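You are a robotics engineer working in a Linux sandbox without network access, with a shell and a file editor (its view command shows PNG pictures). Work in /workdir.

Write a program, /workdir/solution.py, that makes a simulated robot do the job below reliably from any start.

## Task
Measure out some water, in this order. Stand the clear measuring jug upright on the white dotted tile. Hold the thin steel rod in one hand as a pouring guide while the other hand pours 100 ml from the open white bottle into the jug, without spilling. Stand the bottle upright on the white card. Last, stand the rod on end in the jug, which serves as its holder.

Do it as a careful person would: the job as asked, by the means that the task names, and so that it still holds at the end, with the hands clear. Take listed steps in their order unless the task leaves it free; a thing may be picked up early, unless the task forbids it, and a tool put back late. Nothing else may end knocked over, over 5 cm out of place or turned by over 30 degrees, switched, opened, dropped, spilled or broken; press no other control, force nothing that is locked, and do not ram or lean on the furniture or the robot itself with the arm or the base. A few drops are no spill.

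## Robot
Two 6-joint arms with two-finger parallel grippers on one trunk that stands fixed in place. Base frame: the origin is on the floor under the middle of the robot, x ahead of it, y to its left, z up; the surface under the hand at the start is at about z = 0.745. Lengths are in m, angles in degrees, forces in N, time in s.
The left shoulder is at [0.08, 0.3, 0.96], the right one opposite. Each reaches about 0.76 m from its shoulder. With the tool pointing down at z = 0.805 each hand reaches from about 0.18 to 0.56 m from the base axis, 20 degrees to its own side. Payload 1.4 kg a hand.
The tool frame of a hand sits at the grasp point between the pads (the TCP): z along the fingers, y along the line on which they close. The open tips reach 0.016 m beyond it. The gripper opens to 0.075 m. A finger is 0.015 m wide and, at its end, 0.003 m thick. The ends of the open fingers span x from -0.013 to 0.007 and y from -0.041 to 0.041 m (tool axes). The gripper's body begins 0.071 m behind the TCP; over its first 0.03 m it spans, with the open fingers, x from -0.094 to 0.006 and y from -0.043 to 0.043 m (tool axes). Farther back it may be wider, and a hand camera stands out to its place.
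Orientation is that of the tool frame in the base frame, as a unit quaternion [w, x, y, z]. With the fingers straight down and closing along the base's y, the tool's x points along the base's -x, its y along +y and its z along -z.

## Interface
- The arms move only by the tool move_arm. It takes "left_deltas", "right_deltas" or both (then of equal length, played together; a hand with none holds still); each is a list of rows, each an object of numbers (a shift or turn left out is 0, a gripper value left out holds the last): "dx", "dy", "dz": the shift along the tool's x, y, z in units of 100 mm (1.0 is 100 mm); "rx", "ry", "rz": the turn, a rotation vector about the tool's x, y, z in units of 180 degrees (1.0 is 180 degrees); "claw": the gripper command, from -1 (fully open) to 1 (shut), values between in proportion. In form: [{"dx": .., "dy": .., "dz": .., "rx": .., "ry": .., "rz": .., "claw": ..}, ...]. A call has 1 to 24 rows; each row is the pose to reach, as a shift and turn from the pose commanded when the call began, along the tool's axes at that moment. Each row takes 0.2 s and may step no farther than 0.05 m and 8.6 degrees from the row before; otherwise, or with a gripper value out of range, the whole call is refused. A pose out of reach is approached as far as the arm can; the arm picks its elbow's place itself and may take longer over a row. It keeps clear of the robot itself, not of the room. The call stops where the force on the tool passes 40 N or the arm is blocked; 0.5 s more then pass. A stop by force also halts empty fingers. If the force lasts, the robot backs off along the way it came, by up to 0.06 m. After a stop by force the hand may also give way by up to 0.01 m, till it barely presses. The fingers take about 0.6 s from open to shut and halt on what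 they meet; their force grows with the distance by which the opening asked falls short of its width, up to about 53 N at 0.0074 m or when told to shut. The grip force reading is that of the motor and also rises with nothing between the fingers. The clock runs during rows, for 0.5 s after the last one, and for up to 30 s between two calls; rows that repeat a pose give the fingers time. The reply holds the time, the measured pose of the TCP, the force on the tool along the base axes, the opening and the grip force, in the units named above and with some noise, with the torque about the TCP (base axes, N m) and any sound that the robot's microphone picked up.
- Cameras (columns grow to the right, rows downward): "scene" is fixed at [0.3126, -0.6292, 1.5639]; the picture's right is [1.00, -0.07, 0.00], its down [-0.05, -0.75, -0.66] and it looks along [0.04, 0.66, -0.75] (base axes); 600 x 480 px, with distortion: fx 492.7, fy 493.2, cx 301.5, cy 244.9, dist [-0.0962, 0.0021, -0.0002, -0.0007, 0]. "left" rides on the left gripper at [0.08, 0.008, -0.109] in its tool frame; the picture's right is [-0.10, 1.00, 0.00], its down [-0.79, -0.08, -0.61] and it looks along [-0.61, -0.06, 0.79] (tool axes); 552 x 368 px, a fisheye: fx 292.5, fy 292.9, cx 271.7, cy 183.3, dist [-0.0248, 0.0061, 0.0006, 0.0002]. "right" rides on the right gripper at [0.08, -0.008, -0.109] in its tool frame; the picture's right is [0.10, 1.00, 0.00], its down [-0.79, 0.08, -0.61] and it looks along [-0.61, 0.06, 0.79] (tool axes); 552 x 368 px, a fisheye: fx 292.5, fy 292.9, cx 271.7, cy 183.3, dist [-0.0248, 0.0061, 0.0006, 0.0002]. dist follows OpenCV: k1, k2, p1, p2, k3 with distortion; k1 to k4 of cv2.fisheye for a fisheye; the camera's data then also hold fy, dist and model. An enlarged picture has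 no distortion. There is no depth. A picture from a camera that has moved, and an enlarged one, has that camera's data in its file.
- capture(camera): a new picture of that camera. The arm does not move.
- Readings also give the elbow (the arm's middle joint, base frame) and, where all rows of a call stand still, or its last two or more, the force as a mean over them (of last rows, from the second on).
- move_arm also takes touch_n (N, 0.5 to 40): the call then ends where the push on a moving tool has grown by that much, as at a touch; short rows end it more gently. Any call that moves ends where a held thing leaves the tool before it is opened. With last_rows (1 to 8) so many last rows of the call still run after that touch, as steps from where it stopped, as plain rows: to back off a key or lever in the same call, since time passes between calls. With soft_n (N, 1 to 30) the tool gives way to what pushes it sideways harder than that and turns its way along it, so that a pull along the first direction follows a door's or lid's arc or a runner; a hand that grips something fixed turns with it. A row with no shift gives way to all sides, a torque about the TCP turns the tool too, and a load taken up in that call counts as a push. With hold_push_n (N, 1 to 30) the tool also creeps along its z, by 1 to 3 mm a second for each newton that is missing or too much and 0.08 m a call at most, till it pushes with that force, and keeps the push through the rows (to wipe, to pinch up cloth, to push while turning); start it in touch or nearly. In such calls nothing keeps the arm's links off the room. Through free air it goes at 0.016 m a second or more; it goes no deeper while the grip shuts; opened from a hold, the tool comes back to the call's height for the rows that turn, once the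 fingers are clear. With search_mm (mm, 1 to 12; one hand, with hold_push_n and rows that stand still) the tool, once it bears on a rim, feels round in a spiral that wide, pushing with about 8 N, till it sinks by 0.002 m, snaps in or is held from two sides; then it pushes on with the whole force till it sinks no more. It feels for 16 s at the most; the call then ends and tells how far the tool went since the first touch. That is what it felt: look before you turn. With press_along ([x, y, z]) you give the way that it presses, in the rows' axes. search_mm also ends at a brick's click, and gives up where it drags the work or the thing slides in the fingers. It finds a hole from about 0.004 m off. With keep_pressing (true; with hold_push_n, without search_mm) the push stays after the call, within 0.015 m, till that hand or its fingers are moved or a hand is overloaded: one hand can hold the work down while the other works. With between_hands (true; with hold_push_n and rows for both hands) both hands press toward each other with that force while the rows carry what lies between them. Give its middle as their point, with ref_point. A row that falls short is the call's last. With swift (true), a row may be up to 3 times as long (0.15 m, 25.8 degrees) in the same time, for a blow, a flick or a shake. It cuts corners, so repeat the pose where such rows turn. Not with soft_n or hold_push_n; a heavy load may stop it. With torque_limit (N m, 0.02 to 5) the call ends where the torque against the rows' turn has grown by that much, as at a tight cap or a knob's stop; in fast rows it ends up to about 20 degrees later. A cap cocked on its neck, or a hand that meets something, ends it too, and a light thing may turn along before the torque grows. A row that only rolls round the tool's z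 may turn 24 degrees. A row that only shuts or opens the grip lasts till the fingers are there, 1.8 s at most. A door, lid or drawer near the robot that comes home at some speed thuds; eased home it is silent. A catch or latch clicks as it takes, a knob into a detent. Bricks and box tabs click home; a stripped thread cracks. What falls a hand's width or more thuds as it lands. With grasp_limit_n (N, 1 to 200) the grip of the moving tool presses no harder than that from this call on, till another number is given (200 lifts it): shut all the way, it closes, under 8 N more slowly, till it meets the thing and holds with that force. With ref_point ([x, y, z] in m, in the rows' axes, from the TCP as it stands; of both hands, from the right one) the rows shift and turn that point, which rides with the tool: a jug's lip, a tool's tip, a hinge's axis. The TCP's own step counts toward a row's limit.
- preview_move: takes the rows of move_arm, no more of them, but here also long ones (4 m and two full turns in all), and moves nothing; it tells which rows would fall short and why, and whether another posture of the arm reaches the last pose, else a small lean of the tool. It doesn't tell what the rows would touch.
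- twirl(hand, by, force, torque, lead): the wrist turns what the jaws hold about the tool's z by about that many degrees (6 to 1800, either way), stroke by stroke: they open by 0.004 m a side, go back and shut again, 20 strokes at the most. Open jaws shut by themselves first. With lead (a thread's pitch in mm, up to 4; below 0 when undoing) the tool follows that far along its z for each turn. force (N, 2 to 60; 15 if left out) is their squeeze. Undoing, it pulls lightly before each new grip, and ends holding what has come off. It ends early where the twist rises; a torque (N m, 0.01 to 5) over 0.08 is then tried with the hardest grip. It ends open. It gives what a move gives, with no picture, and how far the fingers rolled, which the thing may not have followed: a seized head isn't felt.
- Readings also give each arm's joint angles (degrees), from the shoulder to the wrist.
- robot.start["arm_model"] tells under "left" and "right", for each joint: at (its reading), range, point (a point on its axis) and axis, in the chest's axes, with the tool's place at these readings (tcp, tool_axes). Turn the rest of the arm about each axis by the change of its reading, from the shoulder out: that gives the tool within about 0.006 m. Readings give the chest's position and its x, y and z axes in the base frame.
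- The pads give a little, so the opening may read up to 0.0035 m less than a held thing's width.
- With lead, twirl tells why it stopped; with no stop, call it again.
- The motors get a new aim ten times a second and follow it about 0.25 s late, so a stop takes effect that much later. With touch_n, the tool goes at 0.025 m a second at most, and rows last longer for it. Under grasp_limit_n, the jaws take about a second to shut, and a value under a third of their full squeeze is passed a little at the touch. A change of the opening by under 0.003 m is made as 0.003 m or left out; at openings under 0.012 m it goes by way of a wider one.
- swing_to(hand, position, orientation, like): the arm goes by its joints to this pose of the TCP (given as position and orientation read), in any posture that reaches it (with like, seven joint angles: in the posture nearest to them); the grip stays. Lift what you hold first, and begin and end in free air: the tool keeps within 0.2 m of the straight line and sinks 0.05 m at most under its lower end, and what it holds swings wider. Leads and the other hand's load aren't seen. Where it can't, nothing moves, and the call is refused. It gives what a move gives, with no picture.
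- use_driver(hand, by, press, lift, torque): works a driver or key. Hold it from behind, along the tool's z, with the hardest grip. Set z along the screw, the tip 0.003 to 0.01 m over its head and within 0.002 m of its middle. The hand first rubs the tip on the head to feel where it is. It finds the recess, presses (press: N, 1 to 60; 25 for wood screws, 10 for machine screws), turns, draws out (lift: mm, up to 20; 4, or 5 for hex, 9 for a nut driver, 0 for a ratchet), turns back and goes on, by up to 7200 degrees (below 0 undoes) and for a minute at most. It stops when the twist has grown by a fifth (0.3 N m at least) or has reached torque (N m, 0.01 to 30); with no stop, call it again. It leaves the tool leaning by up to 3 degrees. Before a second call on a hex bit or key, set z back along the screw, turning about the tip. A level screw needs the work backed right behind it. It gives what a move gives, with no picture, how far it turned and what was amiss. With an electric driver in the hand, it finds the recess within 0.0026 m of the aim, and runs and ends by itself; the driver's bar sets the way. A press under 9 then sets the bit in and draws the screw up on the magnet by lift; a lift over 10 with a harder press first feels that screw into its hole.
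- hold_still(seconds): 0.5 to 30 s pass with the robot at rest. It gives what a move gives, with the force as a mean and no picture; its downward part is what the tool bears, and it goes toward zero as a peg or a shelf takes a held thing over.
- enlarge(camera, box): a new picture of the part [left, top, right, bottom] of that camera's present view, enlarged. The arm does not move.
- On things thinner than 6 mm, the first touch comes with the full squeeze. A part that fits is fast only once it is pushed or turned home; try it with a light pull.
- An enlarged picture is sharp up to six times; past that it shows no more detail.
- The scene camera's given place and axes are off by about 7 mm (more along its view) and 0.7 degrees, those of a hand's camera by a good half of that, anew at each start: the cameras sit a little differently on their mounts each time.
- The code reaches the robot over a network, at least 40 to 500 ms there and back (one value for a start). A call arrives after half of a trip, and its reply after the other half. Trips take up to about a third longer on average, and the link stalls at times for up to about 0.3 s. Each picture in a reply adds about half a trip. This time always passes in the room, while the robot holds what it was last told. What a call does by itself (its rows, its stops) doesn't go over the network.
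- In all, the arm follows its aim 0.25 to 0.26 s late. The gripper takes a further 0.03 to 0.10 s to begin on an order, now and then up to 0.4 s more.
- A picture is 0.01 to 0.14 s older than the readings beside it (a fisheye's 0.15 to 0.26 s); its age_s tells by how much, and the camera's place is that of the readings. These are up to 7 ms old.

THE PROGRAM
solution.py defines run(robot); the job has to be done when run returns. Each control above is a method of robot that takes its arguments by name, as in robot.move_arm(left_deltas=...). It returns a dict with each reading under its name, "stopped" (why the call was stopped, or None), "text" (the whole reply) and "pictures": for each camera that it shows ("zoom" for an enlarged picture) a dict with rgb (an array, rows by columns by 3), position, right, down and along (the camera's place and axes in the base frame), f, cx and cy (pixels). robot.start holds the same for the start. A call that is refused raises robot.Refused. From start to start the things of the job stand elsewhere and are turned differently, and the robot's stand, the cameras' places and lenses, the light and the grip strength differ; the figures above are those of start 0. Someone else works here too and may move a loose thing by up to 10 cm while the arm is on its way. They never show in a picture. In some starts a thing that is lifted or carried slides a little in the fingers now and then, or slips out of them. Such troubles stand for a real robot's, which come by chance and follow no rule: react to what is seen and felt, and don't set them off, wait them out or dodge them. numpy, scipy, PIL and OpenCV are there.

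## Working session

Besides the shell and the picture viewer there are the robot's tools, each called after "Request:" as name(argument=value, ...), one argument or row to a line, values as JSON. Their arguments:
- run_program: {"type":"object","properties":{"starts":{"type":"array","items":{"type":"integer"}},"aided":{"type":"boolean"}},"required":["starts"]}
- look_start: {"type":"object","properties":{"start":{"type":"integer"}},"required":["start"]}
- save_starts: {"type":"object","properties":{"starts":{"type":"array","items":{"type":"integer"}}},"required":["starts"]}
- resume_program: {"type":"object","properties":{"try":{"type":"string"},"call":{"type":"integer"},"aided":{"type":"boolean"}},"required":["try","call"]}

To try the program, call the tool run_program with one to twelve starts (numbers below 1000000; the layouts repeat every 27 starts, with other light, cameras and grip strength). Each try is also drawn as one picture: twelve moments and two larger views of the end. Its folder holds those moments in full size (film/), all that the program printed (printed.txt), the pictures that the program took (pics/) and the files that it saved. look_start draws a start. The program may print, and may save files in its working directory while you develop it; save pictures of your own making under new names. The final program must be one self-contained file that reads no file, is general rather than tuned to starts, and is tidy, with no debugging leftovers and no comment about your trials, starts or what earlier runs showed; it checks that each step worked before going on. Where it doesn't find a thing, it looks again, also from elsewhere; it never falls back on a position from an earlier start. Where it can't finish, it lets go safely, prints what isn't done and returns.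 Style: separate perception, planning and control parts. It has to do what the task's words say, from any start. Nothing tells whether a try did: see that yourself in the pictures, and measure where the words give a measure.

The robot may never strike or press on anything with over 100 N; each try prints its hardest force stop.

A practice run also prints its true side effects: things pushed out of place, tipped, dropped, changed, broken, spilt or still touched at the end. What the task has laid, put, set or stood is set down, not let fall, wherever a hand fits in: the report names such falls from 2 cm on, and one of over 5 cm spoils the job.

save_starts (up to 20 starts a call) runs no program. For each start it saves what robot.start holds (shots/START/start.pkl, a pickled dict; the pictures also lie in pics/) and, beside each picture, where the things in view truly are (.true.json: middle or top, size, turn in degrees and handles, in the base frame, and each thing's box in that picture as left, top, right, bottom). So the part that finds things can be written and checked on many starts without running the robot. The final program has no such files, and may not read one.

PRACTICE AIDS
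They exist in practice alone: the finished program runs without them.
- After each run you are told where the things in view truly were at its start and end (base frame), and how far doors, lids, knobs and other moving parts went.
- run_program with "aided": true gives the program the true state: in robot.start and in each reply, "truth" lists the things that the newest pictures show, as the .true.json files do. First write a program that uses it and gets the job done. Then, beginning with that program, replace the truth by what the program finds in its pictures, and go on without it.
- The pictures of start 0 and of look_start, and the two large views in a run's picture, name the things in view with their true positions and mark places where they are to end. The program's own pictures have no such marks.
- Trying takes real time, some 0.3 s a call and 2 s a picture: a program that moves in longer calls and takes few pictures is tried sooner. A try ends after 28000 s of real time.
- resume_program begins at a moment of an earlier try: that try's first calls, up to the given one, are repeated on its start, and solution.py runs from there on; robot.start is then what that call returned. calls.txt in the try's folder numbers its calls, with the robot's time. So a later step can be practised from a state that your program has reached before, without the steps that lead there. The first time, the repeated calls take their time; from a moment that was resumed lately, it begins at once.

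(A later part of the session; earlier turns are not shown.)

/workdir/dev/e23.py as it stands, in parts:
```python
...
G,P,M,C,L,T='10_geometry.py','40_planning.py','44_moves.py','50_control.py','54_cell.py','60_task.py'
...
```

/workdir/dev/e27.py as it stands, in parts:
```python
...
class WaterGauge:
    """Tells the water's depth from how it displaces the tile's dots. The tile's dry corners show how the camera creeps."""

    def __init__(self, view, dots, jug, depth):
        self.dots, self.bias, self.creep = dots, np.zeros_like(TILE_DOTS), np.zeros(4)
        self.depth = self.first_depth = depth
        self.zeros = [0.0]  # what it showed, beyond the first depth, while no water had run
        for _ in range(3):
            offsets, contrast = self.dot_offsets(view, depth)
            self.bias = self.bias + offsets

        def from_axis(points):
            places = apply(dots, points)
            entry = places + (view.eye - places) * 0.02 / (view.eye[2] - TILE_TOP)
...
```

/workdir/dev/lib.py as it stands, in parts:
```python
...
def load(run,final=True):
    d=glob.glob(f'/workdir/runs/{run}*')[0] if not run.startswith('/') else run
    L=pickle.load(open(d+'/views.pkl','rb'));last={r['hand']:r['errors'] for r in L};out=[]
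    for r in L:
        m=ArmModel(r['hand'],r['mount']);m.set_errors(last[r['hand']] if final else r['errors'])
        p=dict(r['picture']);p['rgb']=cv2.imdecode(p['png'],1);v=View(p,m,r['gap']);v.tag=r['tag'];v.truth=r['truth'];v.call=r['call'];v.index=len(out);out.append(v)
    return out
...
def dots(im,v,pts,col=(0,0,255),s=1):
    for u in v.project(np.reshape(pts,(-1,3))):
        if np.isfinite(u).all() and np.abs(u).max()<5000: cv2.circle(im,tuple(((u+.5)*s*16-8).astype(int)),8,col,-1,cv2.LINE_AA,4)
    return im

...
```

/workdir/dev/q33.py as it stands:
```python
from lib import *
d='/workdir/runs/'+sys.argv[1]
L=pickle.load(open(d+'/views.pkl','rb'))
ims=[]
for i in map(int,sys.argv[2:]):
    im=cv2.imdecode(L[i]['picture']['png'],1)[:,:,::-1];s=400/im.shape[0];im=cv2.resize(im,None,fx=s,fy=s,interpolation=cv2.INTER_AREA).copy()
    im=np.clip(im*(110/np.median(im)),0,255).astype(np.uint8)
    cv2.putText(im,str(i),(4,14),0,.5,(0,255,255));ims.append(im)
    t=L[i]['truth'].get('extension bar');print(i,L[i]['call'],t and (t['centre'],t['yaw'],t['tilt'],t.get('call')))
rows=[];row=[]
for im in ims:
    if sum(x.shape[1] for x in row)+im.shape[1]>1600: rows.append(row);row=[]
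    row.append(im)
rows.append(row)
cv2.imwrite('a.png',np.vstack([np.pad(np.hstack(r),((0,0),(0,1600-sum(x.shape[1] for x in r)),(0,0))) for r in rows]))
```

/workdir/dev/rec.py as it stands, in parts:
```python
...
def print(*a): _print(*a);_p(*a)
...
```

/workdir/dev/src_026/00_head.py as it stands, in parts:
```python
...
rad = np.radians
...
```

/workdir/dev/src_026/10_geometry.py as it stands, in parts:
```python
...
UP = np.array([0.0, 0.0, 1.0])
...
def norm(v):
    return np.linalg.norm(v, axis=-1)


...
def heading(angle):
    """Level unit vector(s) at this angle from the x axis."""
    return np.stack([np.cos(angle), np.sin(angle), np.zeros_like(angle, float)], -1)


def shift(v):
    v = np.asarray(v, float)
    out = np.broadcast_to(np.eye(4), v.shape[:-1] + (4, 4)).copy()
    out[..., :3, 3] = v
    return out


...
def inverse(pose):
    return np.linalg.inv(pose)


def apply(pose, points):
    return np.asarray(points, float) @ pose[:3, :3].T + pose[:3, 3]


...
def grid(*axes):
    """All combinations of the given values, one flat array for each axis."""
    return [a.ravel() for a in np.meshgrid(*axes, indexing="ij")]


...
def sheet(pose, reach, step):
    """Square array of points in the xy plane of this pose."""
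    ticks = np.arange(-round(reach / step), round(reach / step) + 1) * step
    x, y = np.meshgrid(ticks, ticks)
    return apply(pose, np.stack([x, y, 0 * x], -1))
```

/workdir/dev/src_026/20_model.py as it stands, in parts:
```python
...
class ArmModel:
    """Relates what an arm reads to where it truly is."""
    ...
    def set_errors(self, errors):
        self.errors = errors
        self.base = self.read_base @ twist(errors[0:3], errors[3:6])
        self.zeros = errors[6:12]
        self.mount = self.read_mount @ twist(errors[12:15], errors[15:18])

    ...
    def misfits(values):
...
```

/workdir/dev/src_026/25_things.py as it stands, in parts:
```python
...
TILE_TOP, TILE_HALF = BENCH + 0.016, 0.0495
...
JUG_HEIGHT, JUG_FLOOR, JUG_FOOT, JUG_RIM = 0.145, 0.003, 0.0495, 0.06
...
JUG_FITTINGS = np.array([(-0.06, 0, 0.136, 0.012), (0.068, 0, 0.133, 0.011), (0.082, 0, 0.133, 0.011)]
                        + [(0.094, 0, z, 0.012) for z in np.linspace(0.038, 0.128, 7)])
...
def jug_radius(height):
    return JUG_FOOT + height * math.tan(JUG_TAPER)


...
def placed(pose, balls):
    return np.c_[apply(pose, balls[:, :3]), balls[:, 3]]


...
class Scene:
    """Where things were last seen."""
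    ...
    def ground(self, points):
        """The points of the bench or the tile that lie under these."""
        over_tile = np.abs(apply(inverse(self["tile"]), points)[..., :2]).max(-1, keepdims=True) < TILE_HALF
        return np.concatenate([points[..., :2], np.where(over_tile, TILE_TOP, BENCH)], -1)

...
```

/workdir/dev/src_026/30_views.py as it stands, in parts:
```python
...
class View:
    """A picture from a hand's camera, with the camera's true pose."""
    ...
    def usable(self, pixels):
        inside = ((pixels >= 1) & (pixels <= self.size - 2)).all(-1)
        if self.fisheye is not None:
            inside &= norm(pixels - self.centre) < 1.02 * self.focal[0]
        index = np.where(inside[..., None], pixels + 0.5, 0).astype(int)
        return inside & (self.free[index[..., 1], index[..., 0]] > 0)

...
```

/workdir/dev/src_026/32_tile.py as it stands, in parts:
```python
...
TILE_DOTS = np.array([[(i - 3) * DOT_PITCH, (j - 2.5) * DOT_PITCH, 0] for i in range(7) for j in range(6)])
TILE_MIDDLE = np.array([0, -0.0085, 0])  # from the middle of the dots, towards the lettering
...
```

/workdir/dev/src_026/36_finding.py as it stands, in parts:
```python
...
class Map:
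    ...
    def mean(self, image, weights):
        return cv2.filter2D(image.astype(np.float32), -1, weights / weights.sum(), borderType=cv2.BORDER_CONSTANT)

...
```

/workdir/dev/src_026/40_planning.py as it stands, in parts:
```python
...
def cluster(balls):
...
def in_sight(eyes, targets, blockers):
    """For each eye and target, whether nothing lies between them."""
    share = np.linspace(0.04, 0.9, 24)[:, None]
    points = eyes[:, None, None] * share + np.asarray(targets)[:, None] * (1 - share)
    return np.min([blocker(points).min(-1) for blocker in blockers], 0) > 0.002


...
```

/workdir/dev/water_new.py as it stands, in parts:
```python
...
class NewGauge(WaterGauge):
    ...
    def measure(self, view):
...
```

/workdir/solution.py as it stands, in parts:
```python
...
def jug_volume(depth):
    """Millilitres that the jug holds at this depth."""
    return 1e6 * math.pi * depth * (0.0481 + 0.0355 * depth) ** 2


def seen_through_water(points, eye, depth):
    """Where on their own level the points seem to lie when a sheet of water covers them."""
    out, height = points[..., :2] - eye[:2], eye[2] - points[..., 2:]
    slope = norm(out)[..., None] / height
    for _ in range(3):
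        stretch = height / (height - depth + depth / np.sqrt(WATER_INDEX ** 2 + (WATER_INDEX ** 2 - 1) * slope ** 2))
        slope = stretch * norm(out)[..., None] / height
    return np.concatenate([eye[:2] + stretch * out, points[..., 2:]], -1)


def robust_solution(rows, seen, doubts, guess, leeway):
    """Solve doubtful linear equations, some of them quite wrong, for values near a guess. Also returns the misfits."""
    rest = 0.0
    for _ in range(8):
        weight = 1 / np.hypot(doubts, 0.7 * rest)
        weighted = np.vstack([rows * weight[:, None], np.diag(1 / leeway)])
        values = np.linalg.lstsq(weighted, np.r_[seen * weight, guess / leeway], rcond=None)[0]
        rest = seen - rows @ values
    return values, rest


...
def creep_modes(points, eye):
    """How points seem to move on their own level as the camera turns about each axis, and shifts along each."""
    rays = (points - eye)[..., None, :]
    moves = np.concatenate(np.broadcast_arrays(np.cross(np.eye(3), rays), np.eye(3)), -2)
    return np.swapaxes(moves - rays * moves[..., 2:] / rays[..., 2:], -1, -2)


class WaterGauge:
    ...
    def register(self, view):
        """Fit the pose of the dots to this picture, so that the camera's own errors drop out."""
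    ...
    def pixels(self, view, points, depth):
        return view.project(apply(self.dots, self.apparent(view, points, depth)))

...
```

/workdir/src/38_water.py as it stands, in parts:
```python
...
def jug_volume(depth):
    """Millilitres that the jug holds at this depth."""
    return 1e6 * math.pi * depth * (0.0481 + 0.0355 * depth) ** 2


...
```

Request:
run_program(
  starts=[161,138,142,145,146,147,149,154],
  aided=true,
)

```text
start 161: the program ran to its end; ended at 971 s after 523 calls; force stops 0; side effects: jug tipped; spilled 105 ml or g; jug is still touched; something was spilt; picture: runs/027_start161/film.png
truly, at the start (base frame, m): measuring jug middle [0.611, 0.078, 0.817], turned -175.0 degrees; calibration tile middle [0.393, -0.113, 0.753], turned -154.0 degrees; extension bar middle [0.422, 0.032, 0.754], turned -179.0 degrees; water bottle middle [0.397, -0.243, 0.839], turned 30.0 degrees; index card middle [0.601, -0.214, 0.746], turned -97.0 degrees; bottle cap middle [0.63, 0.27, 0.753], turned 0.0 degrees
truly, at the end (base frame, m): measuring jug middle [0.604, -0.157, 1.051], turned -132.0 degrees; calibration tile middle [0.393, -0.113, 0.753], turned -154.0 degrees; extension bar middle [0.593, -0.067, 0.754], turned -68.0 degrees; water bottle middle [0.602, -0.217, 0.841], turned 71.0 degrees; index card middle [0.601, -0.214, 0.746], turned -97.0 degrees
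truly, parts that move: right wall cupboard door turns from 0 (shut) to 108 (open) degrees: 0 at the start, 0 to 0 on the way, 0 at the end
Trouble in pouring the water along the rod: the fingers did not close on the rod.
The jug holds about 101 ml.
TRUTH AT END [('measuring jug', [0.38, -0.115, 0.833], 179.0, 0), ('calibration tile', [0.393, -0.113, 0.753], -154.0, 0), ('extension bar', [0.362, -0.115, 0.84], 176.0, 78), ('water bottle', [0.602, -0.217, 0.841], 71.0, 0), ('index card', [0.601, -0.214, 0.746], -97.0, 0), ('bottle cap', [0.63, 0.27, 0.753], 0.0, 0)]
emptied 120.09411245348332
real time 1405 cpu 98 calls 523 pictures 185 MB 515

start 138: the program ran to its end; ended at 1001 s after 626 calls; force stops 0; side effects: jug tipped; spilled 110 ml or g; jug is still touched; something was spilt; picture: runs/027_start138/film.png
truly, at the start (base frame, m): measuring jug middle [0.463, 0.044, 0.817], turned 127.0 degrees; calibration tile middle [0.258, -0.081, 0.753], turned 99.0 degrees; extension bar middle [0.26, 0.28, 0.754], turned 164.0 degrees; water bottle middle [0.389, -0.218, 0.839], turned 91.0 degrees; index card middle [0.533, -0.201, 0.746], turned -76.0 degrees; bottle cap middle [0.53, 0.32, 0.753], turned 0.0 degrees
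truly, at the end (base frame, m): measuring jug middle [0.503, 0.904, 0.893], turned -18.0 degrees; calibration tile middle [0.258, -0.081, 0.753], turned 99.0 degrees; extension bar middle [0.507, 0.687, 0.752], turned -102.0 degrees; water bottle middle [0.537, -0.202, 0.841], turned 115.0 degrees; index card middle [0.534, -0.2, 0.746], turned -77.0 degrees; fire extinguisher middle [0.559, 1.199, 0.759], turned -90.0 degrees
Trouble in pouring the water along the rod: move_arm: stopped in row 7 (left hand): the held thing left the tool; the commanded pose is now the measured one.
The jug holds about 105 ml.
TRUTH AT END [('measuring jug', [0.264, -0.074, 0.833], 55.0, 0), ('calibration tile', [0.258, -0.081, 0.753], 99.0, 0), ('extension bar', [0.224, -0.075, 0.84], 159.0, 79), ('water bottle', [0.537, -0.202, 0.841], 115.0, 0), ('index card', [0.534, -0.2, 0.746], -77.0, 0), ('bottle cap', [0.53, 0.32, 0.753], 0.0, 0)]
emptied 112.22841981073621
real time 1500 cpu 124 calls 625 pictures 232 MB 522

start 142: the program ran to its end; ended at 971 s after 549 calls; force stops 0; side effects: jug tipped; spilled 101 ml or g; jug is still touched; something was spilt; picture: runs/027_start142/film.png
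truly, at the start (base frame, m): measuring jug middle [0.587, 0.063, 0.817], turned 154.0 degrees; calibration tile middle [0.382, -0.091, 0.753], turned -145.0 degrees; extension bar middle [0.332, 0.235, 0.754], turned -43.0 degrees; water bottle middle [0.393, -0.286, 0.839], turned -82.0 degrees; index card middle [0.549, -0.257, 0.746], turned 87.0 degrees; bottle cap middle [0.58, 0.27, 0.753], turned 0.0 degrees
truly, at the end (base frame, m): measuring jug middle [0.576, 0.936, 0.922], turned 138.0 degrees; calibration tile middle [0.382, -0.091, 0.753], turned -145.0 degrees; extension bar middle [0.579, 0.924, 0.86], turned -148.0 degrees; water bottle middle [0.556, -0.256, 0.841], turned -46.0 degrees; index card middle [0.55, -0.256, 0.746], turned 87.0 degrees; fire extinguisher middle [0.609, 1.149, 0.759], turned -90.0 degrees
truly, parts that move: right wall cupboard door turns from 0 (shut) to 108 (open) degrees: 0 at the start, 0 to 0 on the way, 0 at the end
The jug holds about 102 ml.
TRUTH AT END [('measuring jug', [0.37, -0.091, 0.833], 157.0, 0), ('calibration tile', [0.382, -0.091, 0.753], -145.0, 0), ('extension bar', [0.361, -0.078, 0.838], 143.0, 110), ('water bottle', [0.556, -0.256, 0.841], -46.0, 0), ('index card', [0.55, -0.256, 0.746], 87.0, 0), ('bottle cap', [0.58, 0.27, 0.753], 0.0, 0)]
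emptied 110.62501350285255
real time 1478 cpu 106 calls 549 pictures 192 MB 514

start 145: the program ran to its end; ended at 906 s after 516 calls; force stops 0; side effects: jug tipped; extension bar on the floor; spilled 101 ml or g; jug is still touched; something was spilt; picture: runs/027_start145/film.png
truly, at the start (base frame, m): measuring jug middle [0.64, 0.188, 0.817], turned 10.0 degrees; calibration tile middle [0.393, 0.014, 0.753], turned 84.0 degrees; extension bar middle [0.407, 0.192, 0.754], turned -24.0 degrees; water bottle middle [0.37, -0.176, 0.839], turned 40.0 degrees; index card middle [0.595, -0.074, 0.746], turned -6.0 degrees; bottle cap middle [0.63, 0.37, 0.753], turned 0.0 degrees
truly, at the end (base frame, m): measuring jug middle [0.389, 1.043, 1.017], turned 100.0 degrees; calibration tile middle [0.393, 0.014, 0.753], turned 84.0 degrees; extension bar middle [0.346, 0.643, 0.007], turned -123.0 degrees; water bottle middle [0.592, -0.081, 0.841], turned 62.0 degrees; index card middle [0.596, -0.073, 0.746], turned -6.0 degrees
truly, parts that move: right wall cupboard door turns from 0 (shut) to 108 (open) degrees: 0 at the start, 0 to 0 on the way, 0 at the end
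The jug holds about 100 ml.
TRUTH AT END [('measuring jug', [0.408, 0.017, 0.833], 4.0, 0), ('calibration tile', [0.393, 0.014, 0.753], 84.0, 0), ('extension bar', [0.384, 0.045, 0.838], 107.0, 110), ('water bottle', [0.592, -0.081, 0.841], 62.0, 0), ('index card', [0.596, -0.073, 0.746], -6.0, 0), ('bottle cap', [0.63, 0.37, 0.753], 0.0, 0)]
emptied 124.5155540123447
real time 1369 cpu 93 calls 516 pictures 181 MB 511

start 146: the program ran to its end; ended at 1049 s after 533 calls; force stops 0; side effects: jug tipped; extension bar on the floor; spilled 98 ml or g; jug is still touched; something was spilt; picture: runs/027_start146/film.png
truly, at the start (base frame, m): measuring jug middle [0.667, 0.204, 0.817], turned -177.0 degrees; calibration tile middle [0.421, -0.087, 0.753], turned 154.0 degrees; extension bar middle [0.385, 0.166, 0.754], turned -114.0 degrees; water bottle middle [0.377, -0.24, 0.839], turned -69.0 degrees; index card middle [0.609, -0.232, 0.746], turned -99.0 degrees; bottle cap middle [0.68, 0.32, 0.753], turned 0.0 degrees
truly, at the end (base frame, m): measuring jug middle [0.656, -0.281, 1.009], turned 59.0 degrees; calibration tile middle [0.421, -0.087, 0.753], turned 154.0 degrees; extension bar middle [0.117, -0.706, 0.008], turned 46.0 degrees; water bottle middle [0.611, -0.229, 0.841], turned -48.0 degrees; index card middle [0.609, -0.231, 0.746], turned -99.0 degrees
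The jug holds about 100 ml.
TRUTH AT END [('measuring jug', [0.406, -0.084, 0.833], 166.0, 0), ('calibration tile', [0.421, -0.087, 0.753], 154.0, 0), ('extension bar', [0.387, -0.092, 0.84], -170.0, 78), ('water bottle', [0.612, -0.23, 0.841], -46.0, 0), ('index card', [0.609, -0.231, 0.746], -99.0, 0)]
emptied 112.30243538954606
real time 1448 cpu 99 calls 533 pictures 189 MB 516

start 147: the program ran to its end; ended at 897 s after 544 calls; force stops 0; side effects: jug tipped; spilled 100 ml or g; jug is still touched; something was spilt; picture: runs/027_start147/film.png
truly, at the start (base frame, m): measuring jug middle [0.563, 0.079, 0.817], turned 95.0 degrees; calibration tile middle [0.378, -0.001, 0.753], turned -94.0 degrees; extension bar middle [0.333, 0.185, 0.754], turned -180.0 degrees; water bottle middle [0.286, -0.25, 0.839], turned 37.0 degrees; index card middle [0.483, -0.192, 0.746], turned -49.0 degrees; bottle cap middle [0.58, 0.27, 0.753], turned 0.0 degrees
truly, at the end (base frame, m): measuring jug middle [0.546, 0.917, 0.962], turned -46.0 degrees; calibration tile middle [0.378, -0.001, 0.753], turned -94.0 degrees; extension bar middle [0.408, 0.846, 0.755], turned -170.0 degrees; water bottle middle [0.483, -0.196, 0.841], turned 15.0 degrees; index card middle [0.484, -0.189, 0.746], turned -50.0 degrees; fire extinguisher middle [0.609, 1.149, 0.759], turned -90.0 degrees
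truly, parts that move: right wall cupboard door turns from 0 (shut) to 108 (open) degrees: 0 at the start, 0 to 0 on the way, 0 at the end; left wall cupboard door turns from 0 (shut) to 108 (open) degrees: 0 at the start, 0 to 0 on the way, 0 at the end
The jug holds about 100 ml.
TRUTH AT END [('measuring jug', [0.376, 0.017, 0.833], 103.0, 0), ('calibration tile', [0.378, -0.001, 0.753], -94.0, 0), ('extension bar', [0.348, 0.012, 0.84], 164.0, 78), ('water bottle', [0.483, -0.196, 0.841], 15.0, 0), ('index card', [0.484, -0.189, 0.746], -50.0, 0), ('bottle cap', [0.58, 0.27, 0.753], 0.0, 0)]
emptied 110.96709155417244
real time 1344 cpu 96 calls 544 pictures 194 MB 497

start 149: the program ran to its end; ended at 875 s after 499 calls; force stops 0; side effects: jug tipped; spilled 101 ml or g; jug is still touched; extension bar is still touched; something was spilt; picture: runs/027_start149/film.png
truly, at the start (base frame, m): measuring jug middle [0.553, 0.04, 0.817], turned 96.0 degrees; calibration tile middle [0.328, 0.109, 0.753], turned 75.0 degrees; extension bar middle [0.34, 0.29, 0.754], turned -139.0 degrees; water bottle middle [0.387, -0.08, 0.839], turned 33.0 degrees; index card middle [0.577, -0.166, 0.746], turned -58.0 degrees; bottle cap middle [0.58, 0.37, 0.753], turned 0.0 degrees
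truly, at the end (base frame, m): measuring jug middle [0.529, -0.34, 0.977], turned 14.0 degrees; calibration tile middle [0.328, 0.109, 0.753], turned 75.0 degrees; extension bar middle [0.5, -0.357, 0.961], turned 139.0 degrees; water bottle middle [0.577, -0.17, 0.841], turned 68.0 degrees; index card middle [0.578, -0.164, 0.746], turned -59.0 degrees
truly, parts that move: right wall cupboard door turns from 0 (shut) to 108 (open) degrees: 0 at the start, 0 to 0 on the way, 0 at the end
The jug holds about 99 ml.
TRUTH AT END [('measuring jug', [0.33, 0.121, 0.833], 94.0, 0), ('calibration tile', [0.328, 0.109, 0.753], 75.0, 0), ('extension bar', [0.327, 0.138, 0.84], 95.0, 77), ('water bottle', [0.577, -0.17, 0.841], 68.0, 0), ('index card', [0.578, -0.164, 0.746], -59.0, 0), ('bottle cap', [0.58, 0.37, 0.753], 0.0, 0)]
emptied 111.47607691009854
real time 1384 cpu 95 calls 499 pictures 182 MB 515

start 154: the program ran to its end; ended at 1003 s after 556 calls; force stops 0; side effects: jug tipped; spilled 96 ml or g; extension bar is still touched; jug is still touched; something was spilt; picture: runs/027_start154/film.png
truly, at the start (base frame, m): measuring jug middle [0.576, 0.16, 0.817], turned 47.0 degrees; calibration tile middle [0.336, 0.039, 0.753], turned -101.0 degrees; extension bar middle [0.345, 0.227, 0.754], turned 108.0 degrees; water bottle middle [0.41, -0.242, 0.839], turned -99.0 degrees; index card middle [0.519, -0.206, 0.746], turned 3.0 degrees; bottle cap middle [0.58, 0.32, 0.753], turned 0.0 degrees
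truly, at the end (base frame, m): measuring jug middle [0.507, 0.917, 0.96], turned 111.0 degrees; calibration tile middle [0.336, 0.039, 0.753], turned -101.0 degrees; extension bar middle [0.535, 0.892, 0.983], turned -98.0 degrees; water bottle middle [0.522, -0.207, 0.841], turned -53.0 degrees; index card middle [0.521, -0.205, 0.746], turned 3.0 degrees; fire extinguisher middle [0.609, 1.199, 0.759], turned -90.0 degrees
truly, parts that move: right wall cupboard door turns from 0 (shut) to 108 (open) degrees: 0 at the start, 0 to 0 on the way, 0 at the end
Trouble in pouring the water along the rod: move_arm: stopped in row 11 (left hand): the held thing left the tool; the commanded pose is now the measured one.
The jug holds about 98 ml.
TRUTH AT END [('measuring jug', [0.352, 0.049, 0.833], 35.0, 0), ('calibration tile', [0.336, 0.039, 0.753], -101.0, 0), ('extension bar', [0.31, 0.051, 0.84], 162.0, 78), ('water bottle', [0.522, -0.207, 0.841], -53.0, 0), ('index card', [0.521, -0.205, 0.746], 3.0, 0), ('bottle cap', [0.58, 0.32, 0.753], 0.0, 0)]
emptied 113.7690927675285
real time 1463 cpu 105 calls 555 pictures 200 MB 515
```

```bash
cd /workdir
grep -E "level|gauge|pour |Trouble" runs/027_start138/log.txt | tail -14 | cut -c1-220; grep -E "level" runs/027_start161/log.txt | tail -8 | cut -c1-200; cd dev; export OMP_NUM_THREADS=1 OPENBLAS_NUM_THREADS=1; cat > q59.py <<'E'
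from lib import *
import lib
G=dict(vars(lib));G0={};exec(open('water_new.py').read(),G)
TRUE={161:105,138:110,142:101,145:101,146:98,147:100,149:101,154:96}
def get(st):
    d=f'/workdir/runs/027_start{st}';L=pickle.load(open(d+'/views.pkl','rb'));W=pickle.load(open(d+'/wide.pkl','rb'))
    def view(i):
        r=L[i];m=ArmModel(r['hand'],r['mount']);m.set_errors(r['errors']);p=dict(r['picture']);p['rgb']=cv2.imdecode(p['png'],1);return View(p,m,r['gap'])
    return Scene(L[W[0][2]]['edge'],L[W[0][2]]['scene']),[view(w[2]) for w in W[-8:]]
if __name__=='__main__':
  D={st:get(st) for st in TRUE}
  base={k:G[k] for k in ('THROUGH','SNR','BLUR','KD','FLOOR','PATCH_STEP','PATCH_REACH','CREEP_SIZES','PATCHES','BORDER','RIM','NP')}
  for cfg in eval(sys.argv[1]):
    G.update(base);G['CREEP_SIZES']=np.r_[[.003]*3,cfg.get('T',[1.2e-4,1.2e-4,1.7e-4])];G.update(cfg)
    for k in cfg.get('K',(0,1,3)):
        out=[]
        for st,(sc,V) in D.items():
            g=G['NewGauge'](V[k],sc.dots(),sc['jug'],0.0,sc.bench_edge);g.depth=.0125
            for _ in range(2): r=g.measure(V[4+k])
            out.append((jug_volume(r[0])-TRUE[st] if r else np.nan,G['robust_solution'].sd*7500))
        out=np.array(out);print(cfg,k,out[:,0].round(1),'rms',np.sqrt(np.mean(out[:,0]**2)).round(1),'formal',out[:,1].round(1),flush=True)
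E
python q59.py "[dict(PATCHES=False),dict(),dict(T=[3e-4]*3),dict(THROUGH=True,RIM=.005)]"
```

```text
[386 t575 v151] level tilt 79.8 -1.4 ml ['-1.4/0.017']
[391 t584 v152] level tilt 80.9 -3.8 ml ['-3.8/0.015']
[396 t593 v153] level tilt 81.9 0.5 ml ['0.5/0.019']
[401 t602 v154] level tilt 83.0 -3.1 ml ['-3.1/0.015']
[406 t611 v155] level tilt 84.0 -2.4 ml ['-2.4/0.017']
[421 t634 v161] level tilt 85.1 -3.7 ml ['-4.3/0.040', '-9.4/0.038', '-9.1/0.044', '-3.7/0.037', '-1.6/0.039', '-5.1/0.031']
[434 t655 v166] level tilt 86.2 18.8 ml ['17.4/0.017', '14.9/0.016', '19.0/0.018', '16.9/0.019', '18.8/0.021']
[443 t670 v169] level tilt 87.4 35.3 ml ['34.1/0.020', '36.7/0.022', '35.3/0.019']
[452 t685 v172] level tilt 88.5 59.6 ml ['59.5/0.017', '60.3/0.020', '59.6/0.015']
[461 t699 v175] level tilt 89.8 85.6 ml ['86.2/0.017', '85.5/0.017', '85.6/0.020']
[469 t711 v178] level tilt 91.2 89.1 ml ['89.3/0.019', '89.1/0.016', '87.0/0.016']
[477 t723 v181] level tilt 91.4 94.7 ml ['94.7/0.022', '95.3/0.019', '92.3/0.018']
[485 t734 v184] level tilt 91.9 96.4 ml ['96.4/0.014', '96.3/0.017', '98.7/0.018']
[493 t746 v187] level tilt 92.1 104.7 ml ['105.6/0.019', '104.2/0.014', '104.7/0.018']
[350 t644 v129] level tilt 84.0 43.6 ml ['43.1/0.010', '43.9/0.013', '43.6/0.012']
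[359 t660 v132] level tilt 85.1 65.9 ml ['65.9/0.013', '66.9/0.012', '65.2/0.012']
[367 t673 v135] level tilt 86.2 73.6 ml ['74.0/0.013', '73.6/0.010', '73.1/0.011']
[375 t686 v138] level tilt 86.6 80.6 ml ['80.6/0.011', '80.8/0.010', '80.5/0.012']
[383 t698 v141] level tilt 87.0 88.7 ml ['88.8/0.011', '88.7/0.010', '88.2/0.012']
[391 t711 v144] level tilt 87.5 94.3 ml ['94.3/0.014', '94.3/0.012', '94.1/0.012']
[399 t724 v147] level tilt 87.8 97.4 ml ['97.6/0.012', '97.4/0.012', '97.3/0.012']
[407 t737 v150] level tilt 88.0 100.7 ml ['101.5/0.013', '100.7/0.014', '100.3/0.012']
{'PATCHES': False} 0 [-4.3 -2.5  0.3 -0.6  2.5  1.  -1.8  1.2] rms 2.1 formal [0.9 1.8 0.5 0.4 0.8 1.  0.6 0.8]
{'PATCHES': False} 1 [-4.5 -2.6  0.9 -1.2  1.8 -3.4 -3.   2.7] rms 2.7 formal [1.  1.9 0.5 0.4 0.8 1.  0.7 0.7]
{'PATCHES': False} 3 [ -1.6 -18.2  -0.6  -0.9   0.8  -2.2  -3.6   4.6] rms 6.9 formal [1.2 1.9 0.5 0.5 0.8 1.1 0.7 0.9]
{} 0 [-0.5 -2.3 -0.   0.1  1.8  1.4 -1.5  0.9] rms 1.3 formal [0.6 1.8 0.4 0.4 0.8 1.  0.6 0.7]
{} 1 [-0.2 -5.8  1.1 -0.9  1.3 -3.2 -2.4  2.6] rms 2.7 formal [0.5 1.7 0.4 0.4 0.7 1.  0.6 0.6]
{} 3 [  0.7 -17.2  -0.6  -0.9   1.2  -1.8  -2.7   4.4] rms 6.4 formal [0.6 1.6 0.4 0.4 0.5 1.1 0.6 0.6]
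{'T': [0.0003, 0.0003, 0.0003]} 0 [-0.1 -1.8  0.   0.1  0.3  1.2 -1.4  0.7] rms 0.9 formal [0.7 1.9 0.5 0.4 0.7 1.1 0.7 0.8]
{'T': [0.0003, 0.0003, 0.0003]} 1 [-0.4 -3.6  0.8 -0.8  0.5 -3.2 -1.9  2.3] rms 2.1 formal [0.6 1.8 0.5 0.4 0.7 1.  0.7 0.6]
{'T': [0.0003, 0.0003, 0.0003]} 3 [  0.5 -17.7  -0.7  -0.8   1.   -1.9  -2.7   3.9] rms 6.5 formal [0.6 1.8 0.4 0.4 0.5 1.2 0.6 0.6]
{'THROUGH': True, 'RIM': 0.005} 0 [ 0.2 -4.4  0.1 -0.   1.8 -2.1 -0.7  0.4] rms 1.8 formal [0.6 2.1 0.4 0.4 0.7 1.1 0.5 0.5]
{'THROUGH': True, 'RIM': 0.005} 1 [ 0.5 -7.5  2.   0.7  1.8 -5.  -1.6  1.7] rms 3.4 formal [0.5 2.  0.4 0.3 0.6 1.  0.6 0.5]
{'THROUGH': True, 'RIM': 0.005} 3 [  1.3 -19.1   0.1   0.5   1.5  -7.4  -2.6   1. ] rms 7.3 formal [0.4 1.7 0.4 0.4 0.5 1.4 0.5 0.5]
```

```bash
cd /workdir/dev; python -c "
import pickle;print(pickle.load(open('../runs/027_start138/wide.pkl','rb')))"; grep -E "gauge|pour " ../runs/027_start138/log.txt; python q33.py 027_start138 151 161 187; sed -n 150,214p ../src/60_task.py; grep -n "def tilt_to_pour" -B3 -A12 ../src/44_moves.py
```

```text
[('empty', 0.072, 134), ('empty', 0.11, 135), ('empty', 0.11, 136), ('empty', 0.16, 137), ('full', 0.072, 189), ('full', 0.11, 190), ('full', 0.11, 191), ('full', 0.16, 192)]
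[278 t406 v121] pour bearing 150 back 0.003 slant 34 bottle 117.0 -0.9
[319 t453 v137] gauge usable 26
151 386 ([0.249, -0.087, 0.955], 151.0, 114, 386)
161 421 ([0.249, -0.087, 0.955], 151.0, 114, 421)
187 493 ([0.249, -0.087, 0.955], 151.0, 114, 493)
        return guided_pours(guiding, pouring, self.scene["jug"], bottle_in_hand, self.left.in_hand, dots)

    def grasp_for_pouring(self, tools):
        """The first of these grasps that leaves a choice of pours however the bottle sags in the fingers, or the next best."""
        best, most = None, 0
        for tool in tools:
            in_hand = inverse(tool) @ self.scene["bottle"]
            ways = sum(min(len(self.plan_pours(turn(Y, sag) @ in_hand)), 5) for sag in rad([-2.5, 2.5]))
            if ways > most:
                best, most = tool, ways
            if most == 10:
                break
        return best

    def take_bottle(self, to_pour):
        arm = self.right
        self.locate("card", arm)
        self.locate("bottle", arm)
        tools = bottle_grasps(self.space(arm, ["bottle"]), self.scene["bottle"], self.scene.place("card"))
        tool = self.grasp_for_pouring(tools) if to_pour else next(iter(tools), None)
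        if tool is None:
            raise Trouble("there is no grasp of the bottle that would do")
        self.take(arm, "bottle", tool)
        self.lift(arm)
        self.check_hold(arm)

    def choose_pour(self):
        """The pour, the pose of the hand with the rod, and the way by which the bottle gets there."""
        left, right = self.left, self.right
        for pour, turned, guide in self.plan_pours(right.in_hand):
            waiting = self.space(left).as_obstacle(left.model.solve(backed(guide, ROD_ENTRY)))
            way = self.space(right, alone=True).with_obstacles(waiting).level_way(right.aim, pour.bottle(0.0) @ inverse(turned))
            if way:
                right.in_hand = turned
                return pour, guide, way
        self.put_back(right)
        raise Trouble("there is no way to pour")

    def line_up(self):
        """Bring the rod into the jug's mouth and the bottle beside the jug. Returns the pour."""
        left, right, jug = self.left, self.right, self.scene["jug"]
        pour, guide, way = self.choose_pour()
        ready = left.model.solve(backed(guide, ROD_ENTRY))
        self.go(left, ready)
        if not still_there("jug", [left.look()], self.scene):
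            self.check_jug(left)
            if apart("jug", self.scene["jug"], jug) > 0.006:
                raise Trouble("the jug has been moved")
            self.go(left, ready)
        right.haul(*way)
        self.check_hold(right)
        left.glide(guide)
        left.settle()
        left.relax()
        return pour

    @property
    def missing(self):
        return WANTED - jug_volume(self.depth)

    def tip(self, pour, tilt):
        arm = self.right
        start = tilt_of(arm.aim @ arm.in_hand)
        arm.glide(*pour.bottle(np.linspace(start, tilt, 2 + int(abs(tilt - start) / rad(3)))[1:]) @ inverse(arm.in_hand), swing=rad(3))

268-    return 1e6 * 0.002 * (radii ** 2 * (np.arccos(-level) + level * np.sqrt(1 - level ** 2))).sum(-1)
269-
270-
271:def tilt_to_pour(tilt, millilitres):
272-    """The tilt at which a bottle that is brim-full at this tilt has lost so much."""
273-    tilts = np.linspace(rad(30), POUR_TILTS[-1], 200)
274-    return float(np.interp(millilitres - bottle_holds(tilt), -bottle_holds(tilts), tilts))
275-
276-
```

View /workdir/dev/a.png

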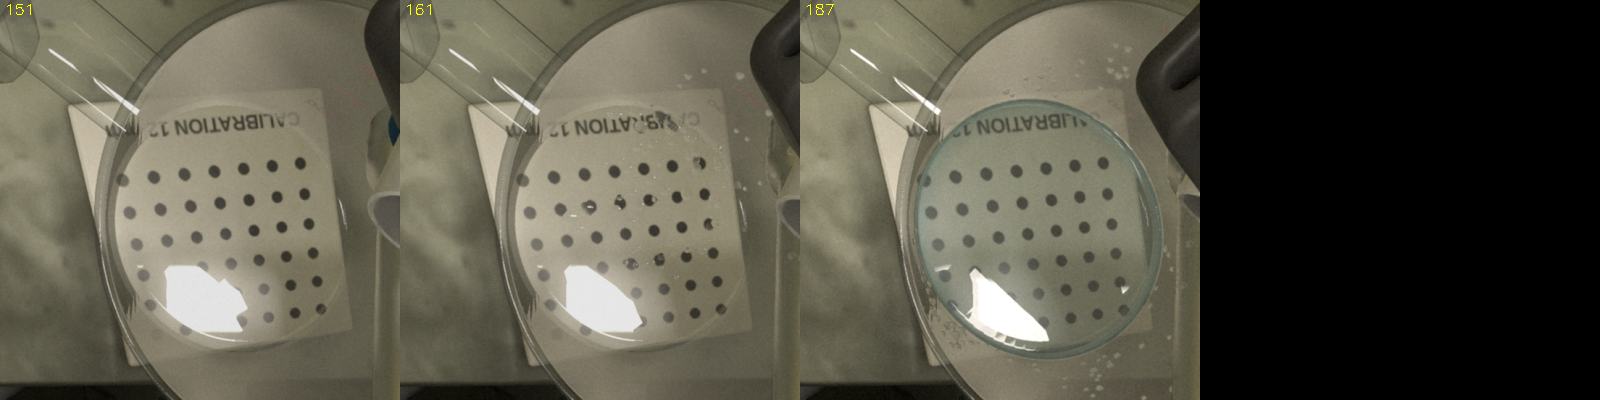

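```bash
cd /workdir; sed -n 175,268p src/44_moves.py; grep -n "class Scene" -A32 src/*.py | cut -d- -f3- | head -60; grep -n "BENCH_DEPTH" src/*.py
```

```text
    @property
    def height(self):
        return (BOTTLE_RADIUS - BOTTLE_LIP + 0.012 + (JUG_RIM - self.back) * math.cos(rad(68))) / math.sin(rad(68))

    @property
    def lip(self):
        return self.mouth + self.height * UP - self.back * heading(self.bearing)


def pours(space, jug, in_hand):
    """Ways of pouring, best first: score, the pour, and the bottle's pose in the hand turned about its axis to suit."""
    carrying, found = loaded(space, "bottle", in_hand), []
    across = math.atan2(*inverse(in_hand)[1::-1, 2])
    spins = rad(np.arange(-90, 91, 7.5))
    turned = in_hand @ turn(Z, across - spins + math.pi / 2)
    for bearing, back in zip(*grid(rad(np.arange(40, 171, 10)), (-0.012, 0.003, 0.018))):
        pour = Pour(jug[:3, 3] + JUG_HEIGHT * UP, bearing, back)
        room = carrying.room(pour.bottle(POUR_TILTS)[:, None] @ inverse(turned))
        scores = liking(room.min(0), -np.abs(spins - rad(20)), 0.012)
        found += [(scores[index], pour, turned[index]) for index in best_first(scores, 2)]
    return sorted(found, key=lambda entry: -entry[0])


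def dots_in_sight(model, tools, dots, blockers):
    """How many of the tile's dots the hand's camera sees from these poses of the tool."""
    cameras = tools @ model.mount
    local = (dots - cameras[:, None, :3, 3]) @ cameras[:, :3, :3]
    in_picture = (np.abs(np.arctan2(local[..., :2], local[..., 2:])) < rad([46, 32])).all(-1)
    return (in_picture & in_sight(cameras[:, :3, 3], dots, blockers)).sum(-1)


def guide_pose(pour, slant, veer, spin, below):
    """The rod just before the lip, with so much of it below, slanting so that the water falls onto it."""
    frame = shift(pour.lip + (ROD_RADIUS + 0.003) / np.cos(slant)[..., None] * heading(pour.bearing))
    return frame @ turn(Z, pour.bearing + veer) @ turn(Y, slant) @ turn(Z, spin) @ shift(np.outer(-below, UP))


def plan_guide(space, pouring, pour, bottle_in_hand, rod_in_hand, dots):
    """Score and pose of the hand that holds the rod to the bottle's lip and sees the dots under the jug."""
    slant, veer, spin, below = grid(rad([18, 26, 34, 42]), rad([-36, -18, 0, 18, 36]), rad(np.arange(0, 360, 15)), (0.084, 0.096))
    rods = guide_pose(pour, slant, veer, spin, below)
    tools = rods @ inverse(rod_in_hand)
    bottles = pour.bottle(POUR_TILTS)
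    others = [pouring.as_obstacle(joints) for joints in pouring.model.solve(bottles @ inverse(bottle_in_hand))]
    room = loaded(space, "rod", rod_in_hand).room_to_approach(tools, ROD_ENTRY)
    good = np.flatnonzero(room > 0.002)
    if len(good):
        room[good] = np.minimum(room[good], space.with_hand(WIDTH["rod"]).with_obstacles(*others).room(tools[good]))
    found = []
    for index in best_first(liking(room, -8 * slant - np.abs(veer), 0.007), 40):
        blockers = [others[3], others[-1], cluster(placed(rods[index], ROD_BALLS)),
                    cluster(placed(tools[index], hand_balls(WIDTH["rod"])[len(PALM_BALLS):]))]
        seen = dots_in_sight(space.model, tools[index][None], dots, blockers)[0]
        if seen >= 14:
            found.append((liking(room[index], seen / 5 - 8 * slant[index] - abs(veer[index]), 0.007), tools[index]))
    return max(found, key=lambda entry: entry[0], default=None)


def guided_pours(guiding, pouring, jug, bottle_in_hand, rod_in_hand, dots):
    """Plans, best first: the pour, the bottle's pose in the hand turned to suit it, and the pose of the hand with the rod."""
    plans = []
    for score, pour, turned in pours(pouring, jug, bottle_in_hand)[:40]:
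        guide = plan_guide(guiding, loaded(pouring, "bottle", turned), pour, turned, rod_in_hand, dots)
        if guide:
            plans.append((score + guide[0], pour, turned, guide[1]))
        if len(plans) >= 8:
            break
    return [plan[1:] for plan in sorted(plans, key=lambda plan: -plan[0])]


def bottle_grasps(space, bottle, card):
    """Poses of the tool that grip the bottle, first those that are best for standing it on the card."""
    yaws, plans = rad(np.arange(-180, 180, 5)), []
    for rank, (pitch, height, roll) in enumerate(BOTTLE_GRASPS):
        grasp = tool_pose(height * UP, 0, rad(pitch), rad(roll))
        tools = shift(bottle[:3, 3]) @ turn(Z, yaws) @ grasp
        room = space.with_hand(FULL_GAP).room_to_approach(tools, *APPROACH["bottle"])
        joints = np.nan_to_num(space.model.solve(tools))
        scores = liking(room, -np.abs(joints[:, 4]) - 0.7 * rank, 0.015)
        if scores.max() > 0:
            tool = tools[scores.argmax()]
            rests = resting_poses(space, "bottle", inverse(grasp), tool, card)
            plans.append((scores.max() + (rests[0][0] if rests else -1), tool))
    return [tool for _, tool in sorted(plans, key=lambda plan: -plan[0])]


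def bottle_holds(tilts):
    """Millilitres that the bottle can hold at these tilts."""
    heights = np.arange(0.003, BOTTLE_HEIGHT, 0.002)
    radii = np.interp(heights, [0.126, 0.163], [BOTTLE_RADIUS - 0.001, BOTTLE_LIP - 0.001])
    level = ((BOTTLE_HEIGHT - heights) / np.tan(np.asarray(tilts))[..., None] - BOTTLE_LIP + 0.001) / radii
    level = np.clip(level, -1, 1)
    return 1e6 * 0.002 * (radii ** 2 * (np.arccos(-level) + level * np.sqrt(1 - level ** 2))).sum(-1)
src/25_things.py:64:class Scene:
    """Where things were last seen."""
    bench_edge: float = NEAREST_BENCH
    poses: dict = field(default_factory=dict)

    def __getitem__(self, name):
        return self.poses[name]

    def place(self, name):
        return self.poses[name][:3, 3]

    def dots(self):
        return self.poses["tile"] @ shift(-TILE_MIDDLE)

    def ground(self, points):
        """The points of the bench or the tile that lie under these."""
        over_tile = np.abs(apply(inverse(self["tile"]), points)[..., :2]).max(-1, keepdims=True) < TILE_HALF
        return np.concatenate([points[..., :2], np.where(over_tile, TILE_TOP, BENCH)], -1)

    def landing(self, name, pose):
        """Where a thing comes to rest if it falls straight down from this pose."""
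        if name == "rod":
            return lying_rod(middle_of(name, pose), math.atan2(pose[1, 2], pose[0, 2]))
        return shift(self.ground(pose[:3, 3])) @ turn(Z, yaw_of(pose))


src/25_things.py:5:BENCH, BENCH_DEPTH, NEAREST_BENCH = 0.745, 0.42, 0.18
src/36_finding.py:69:    return Map((scene.bench_edge, -0.42), (scene.bench_edge + BENCH_DEPTH + 0.02, 0.55), step)
src/36_finding.py:115:    on_bench = np.abs(area.points[..., 0] - scene.bench_edge - BENCH_DEPTH / 2) < BENCH_DEPTH / 2 - 0.012
```

```bash
cd /workdir/dev; cp ../src/38_water.py water_027.py; cat > ../src/38_water.py <<'E'
# ======================================================================================
# Perception: the water
# ======================================================================================

WATER_INDEX = 1.333
BORDER_STEP, PATCH_STEP, PATCH_REACH = 0.00015, 0.0004, 0.004
PATCH = sheet(np.eye(4), PATCH_REACH, PATCH_STEP)
CREEP_SIZES = [0.003] * 3 + [0.00016, 0.00016, 0.0002]  # turns and shifts that the arm's readings may miss


def jug_volume(depth):
    """Millilitres that the jug holds at this depth."""
    return 1e6 * math.pi * depth * (0.0481 + 0.0355 * depth) ** 2


def seen_through_water(points, eye, depth):
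    """Where on their own level the points seem to lie when a sheet of water covers them."""
    out, height = points[..., :2] - eye[:2], eye[2] - points[..., 2:]
    slope = norm(out)[..., None] / height
    for _ in range(3):
        stretch = height / (height - depth + depth / np.sqrt(WATER_INDEX ** 2 + (WATER_INDEX ** 2 - 1) * slope ** 2))
        slope = stretch * norm(out)[..., None] / height
    return np.concatenate([eye[:2] + stretch * out, points[..., 2:]], -1)


def creep_modes(points, eye):
    """How points seem to move on their own level as the camera turns about each axis, and shifts along each."""
    rays = (points - eye)[..., None, :]
    moves = np.concatenate(np.broadcast_arrays(np.cross(np.eye(3), rays), np.eye(3)), -2)
    return np.swapaxes(moves - rays * moves[..., 2:] / rays[..., 2:], -1, -2)


def robust_solution(rows, seen, doubts, guess, leeway):
    """Solve doubtful linear equations, some of them quite wrong, for values near a guess. Also returns the misfits."""
    rest = 0.0
    for _ in range(8):
        weight = 1 / np.hypot(doubts, 0.7 * rest)
        weighted = np.vstack([rows * weight[:, None], np.diag(1 / leeway)])
        values = np.linalg.lstsq(weighted, np.r_[seen * weight, guess / leeway], rcond=None)[0]
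        rest = seen - rows @ values
    return values, rest


def tile_border():
    """Points round short pieces of the tile's border, as (piece, across, along, xyz), and which way each faces."""
    side, place = grid(rad([0, 90, 180, 270]), np.arange(-0.045, 0.046, 0.005))
    across, along = np.meshgrid(np.arange(-12, 13) * BORDER_STEP, np.arange(-16, 17, 2) * BORDER_STEP, indexing="ij")
    outward = heading(side)[:, None, None]
    points = (TILE_HALF + across[..., None]) * outward
    return TILE_MIDDLE + points + (place[:, None, None] + along)[..., None] * np.cross(UP, outward), heading(side)


def border_shifts(now, first):
    """How far outward the pieces of the border have moved between two pictures of them, and how doubtful that is."""
    now, first = now.mean(2), first.mean(2)
    slope = np.gradient((now + first) / 2, BORDER_STEP, axis=1)
    terms = np.stack(np.broadcast_arrays(-slope, first, 1.0, np.arange(first.shape[1])), -1)
    solver = np.linalg.pinv(terms)
    values = solver @ (now - first)[..., None]
    rest = now - first - (terms @ values)[..., 0]
    return values[:, 0, 0], np.hypot(2.5 * np.hypot(rest.std(1), 0.1) * norm(solver[:, 0]), 1e-5)


def patch_shifts(now, first):
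    """Two directions for each patch, how far its pattern has moved along them, and how doubtful that is."""
    ramps = (PATCH + UP).reshape(-1, 3)

    def pattern(pictures):
        """Light and its two slopes, less what a change of shade could bring."""
        layers = np.stack([pictures, *np.gradient(pictures, PATCH_STEP, axis=(2, 1))], -1).reshape(-1, len(ramps), 3)
        return layers - ramps @ (np.linalg.pinv(ramps) @ layers)

    now, first = pattern(now), pattern(first)
    first *= (norm(now[..., 0]) / (norm(first[..., 0]) + 1e-6))[:, None, None]
    slopes, change = (now + first)[..., 1:] / 2, (first - now)[..., :1]
    power, ways = np.linalg.eigh(np.swapaxes(slopes, 1, 2) @ slopes)
    shared = ((now[..., 1:] @ ways) * (first[..., 1:] @ ways)).sum(1)
    clear = shared > 0.6 * power + 1e-6
    shared = np.where(clear, shared, np.inf)
    shifts = (change * (slopes @ ways)).sum(1) / shared
    noise = np.hypot((change - slopes @ ways @ shifts[..., None]).std(1), 0.1)
    doubts = np.where(clear, np.hypot(3 * noise * np.sqrt(np.abs(power)) / shared, 1.5e-5), np.inf)
    return np.swapaxes(ways, 1, 2), shifts, doubts


class WaterGauge:
    """Tells the water's depth from how it displaces the tile's dots.

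    The tile's dry corners and the specks on the bench show how the camera creeps meanwhile. Points are given in the
    frame of the dots.
    """

    def __init__(self, views, scene, depth):
        """The views show the jug with this depth of water."""
        view = views[0]
        self.dots, self.bias, self.creep = scene.dots(), np.zeros_like(TILE_DOTS), np.zeros(6)
        self.depth = self.first_depth = depth
        jug, eye = inverse(self.dots) @ scene["jug"], apply(inverse(self.dots), view.eye)

        def from_axis(points, *heights):
            """How far from the jug's axis the lines of sight pass at these heights."""
            rays = (eye - points) / (eye - points)[..., 2:]
            return np.array([norm((points + rays * (z - points[..., 2:]) - jug[:3, 3])[..., :2]) for z in heights])

        def in_view(points):
            return view.usable(self.pixels(view, points, 0.0))

        self.usable = (from_axis(TILE_DOTS, 0, 0.02).max(0) < 0.0425) & in_view(TILE_DOTS)
        self.register(view)
        border, outward = tile_border()
        dry = ((from_axis(border, 0, 0.02).min(0) > JUG_FOOT + 0.003) & in_view(border)).all((1, 2))
        self.border, self.outward = border[dry], outward[dry]
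        places = apply(self.dots, sheet(shift(TILE_MIDDLE), 0.13, 2 * PATCH_REACH)).reshape(-1, 3)
        places = apply(inverse(self.dots), scene.ground(places[scene.on_bench(places)]))
        heights = np.linspace(0, JUG_HEIGHT, 8)
        beside = (from_axis(places, *heights).T > jug_radius(heights) + 0.008).all(1)
        beside &= in_sight(eye[None], places, [cluster(placed(jug, JUG_FITTINGS + [0, 0, 0, 0.005]))])[0]
        patches = places[beside][:, None, None] + PATCH
        self.patches = patches[in_view(patches).all((1, 2))]
        self.marks = self.dry_marks(view)
        self.tare(views[1:])
E
grep -n "def in_sight" -A14 ../src/*.py | cut -d- -f3-; grep -n "def cluster" -A6 ../src/*.py | cut -d- -f3-; sed -n 112,118p ../src/36_finding.py
```

```text
../src/40_planning.py:122:def in_sight(eyes, targets, blockers):
    """For each eye and target, whether nothing lies between them."""
    share = np.linspace(0.04, 0.9, 24)[:, None]
    points = eyes[:, None, None] * share + np.asarray(targets)[:, None] * (1 - share)
    return np.min([blocker(points).min(-1) for blocker in blockers], 0) > 0.002


class Space:
    """What one arm, with a given hand and load, may do among obstacles."""

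    def __init__(self, model, hand, obstacles):
        self.model, self.hand, self.obstacles = model, hand, obstacles

    def distances(self, joints):
        """Distance from each obstacle, along the last axis; negative where the posture is out of reach."""
../src/40_planning.py:48:def cluster(balls):
    centres, radii = balls[:, :3], balls[:, 3]

    def distance(points):
        square = (points ** 2).sum(-1)[..., None] - 2 * points @ centres.T + (centres ** 2).sum(-1)
        return (np.sqrt(np.maximum(square, 0)) - radii).min(-1)
    return distance
        usable = cv2.erode(usable.astype(np.uint8), np.ones((5, 5)))
        edges = edges + usable * (dx + 1j * dy) ** 2 / (dx * dx + dy * dy + 0.03 ** 2)
        weight = weight + usable
    on_bench = np.abs(area.points[..., 0] - scene.bench_edge - BENCH_DEPTH / 2) < BENCH_DEPTH / 2 - 0.012
    edges = edges / weight * on_bench * area.apart_from(scene, ["tile", "bottle"])
    if "card" in scene.poses:
        edges *= (np.abs(apply(inverse(scene["card"]), area.points)[..., :2]) > CARD_HALF + 0.008).any(-1)
```

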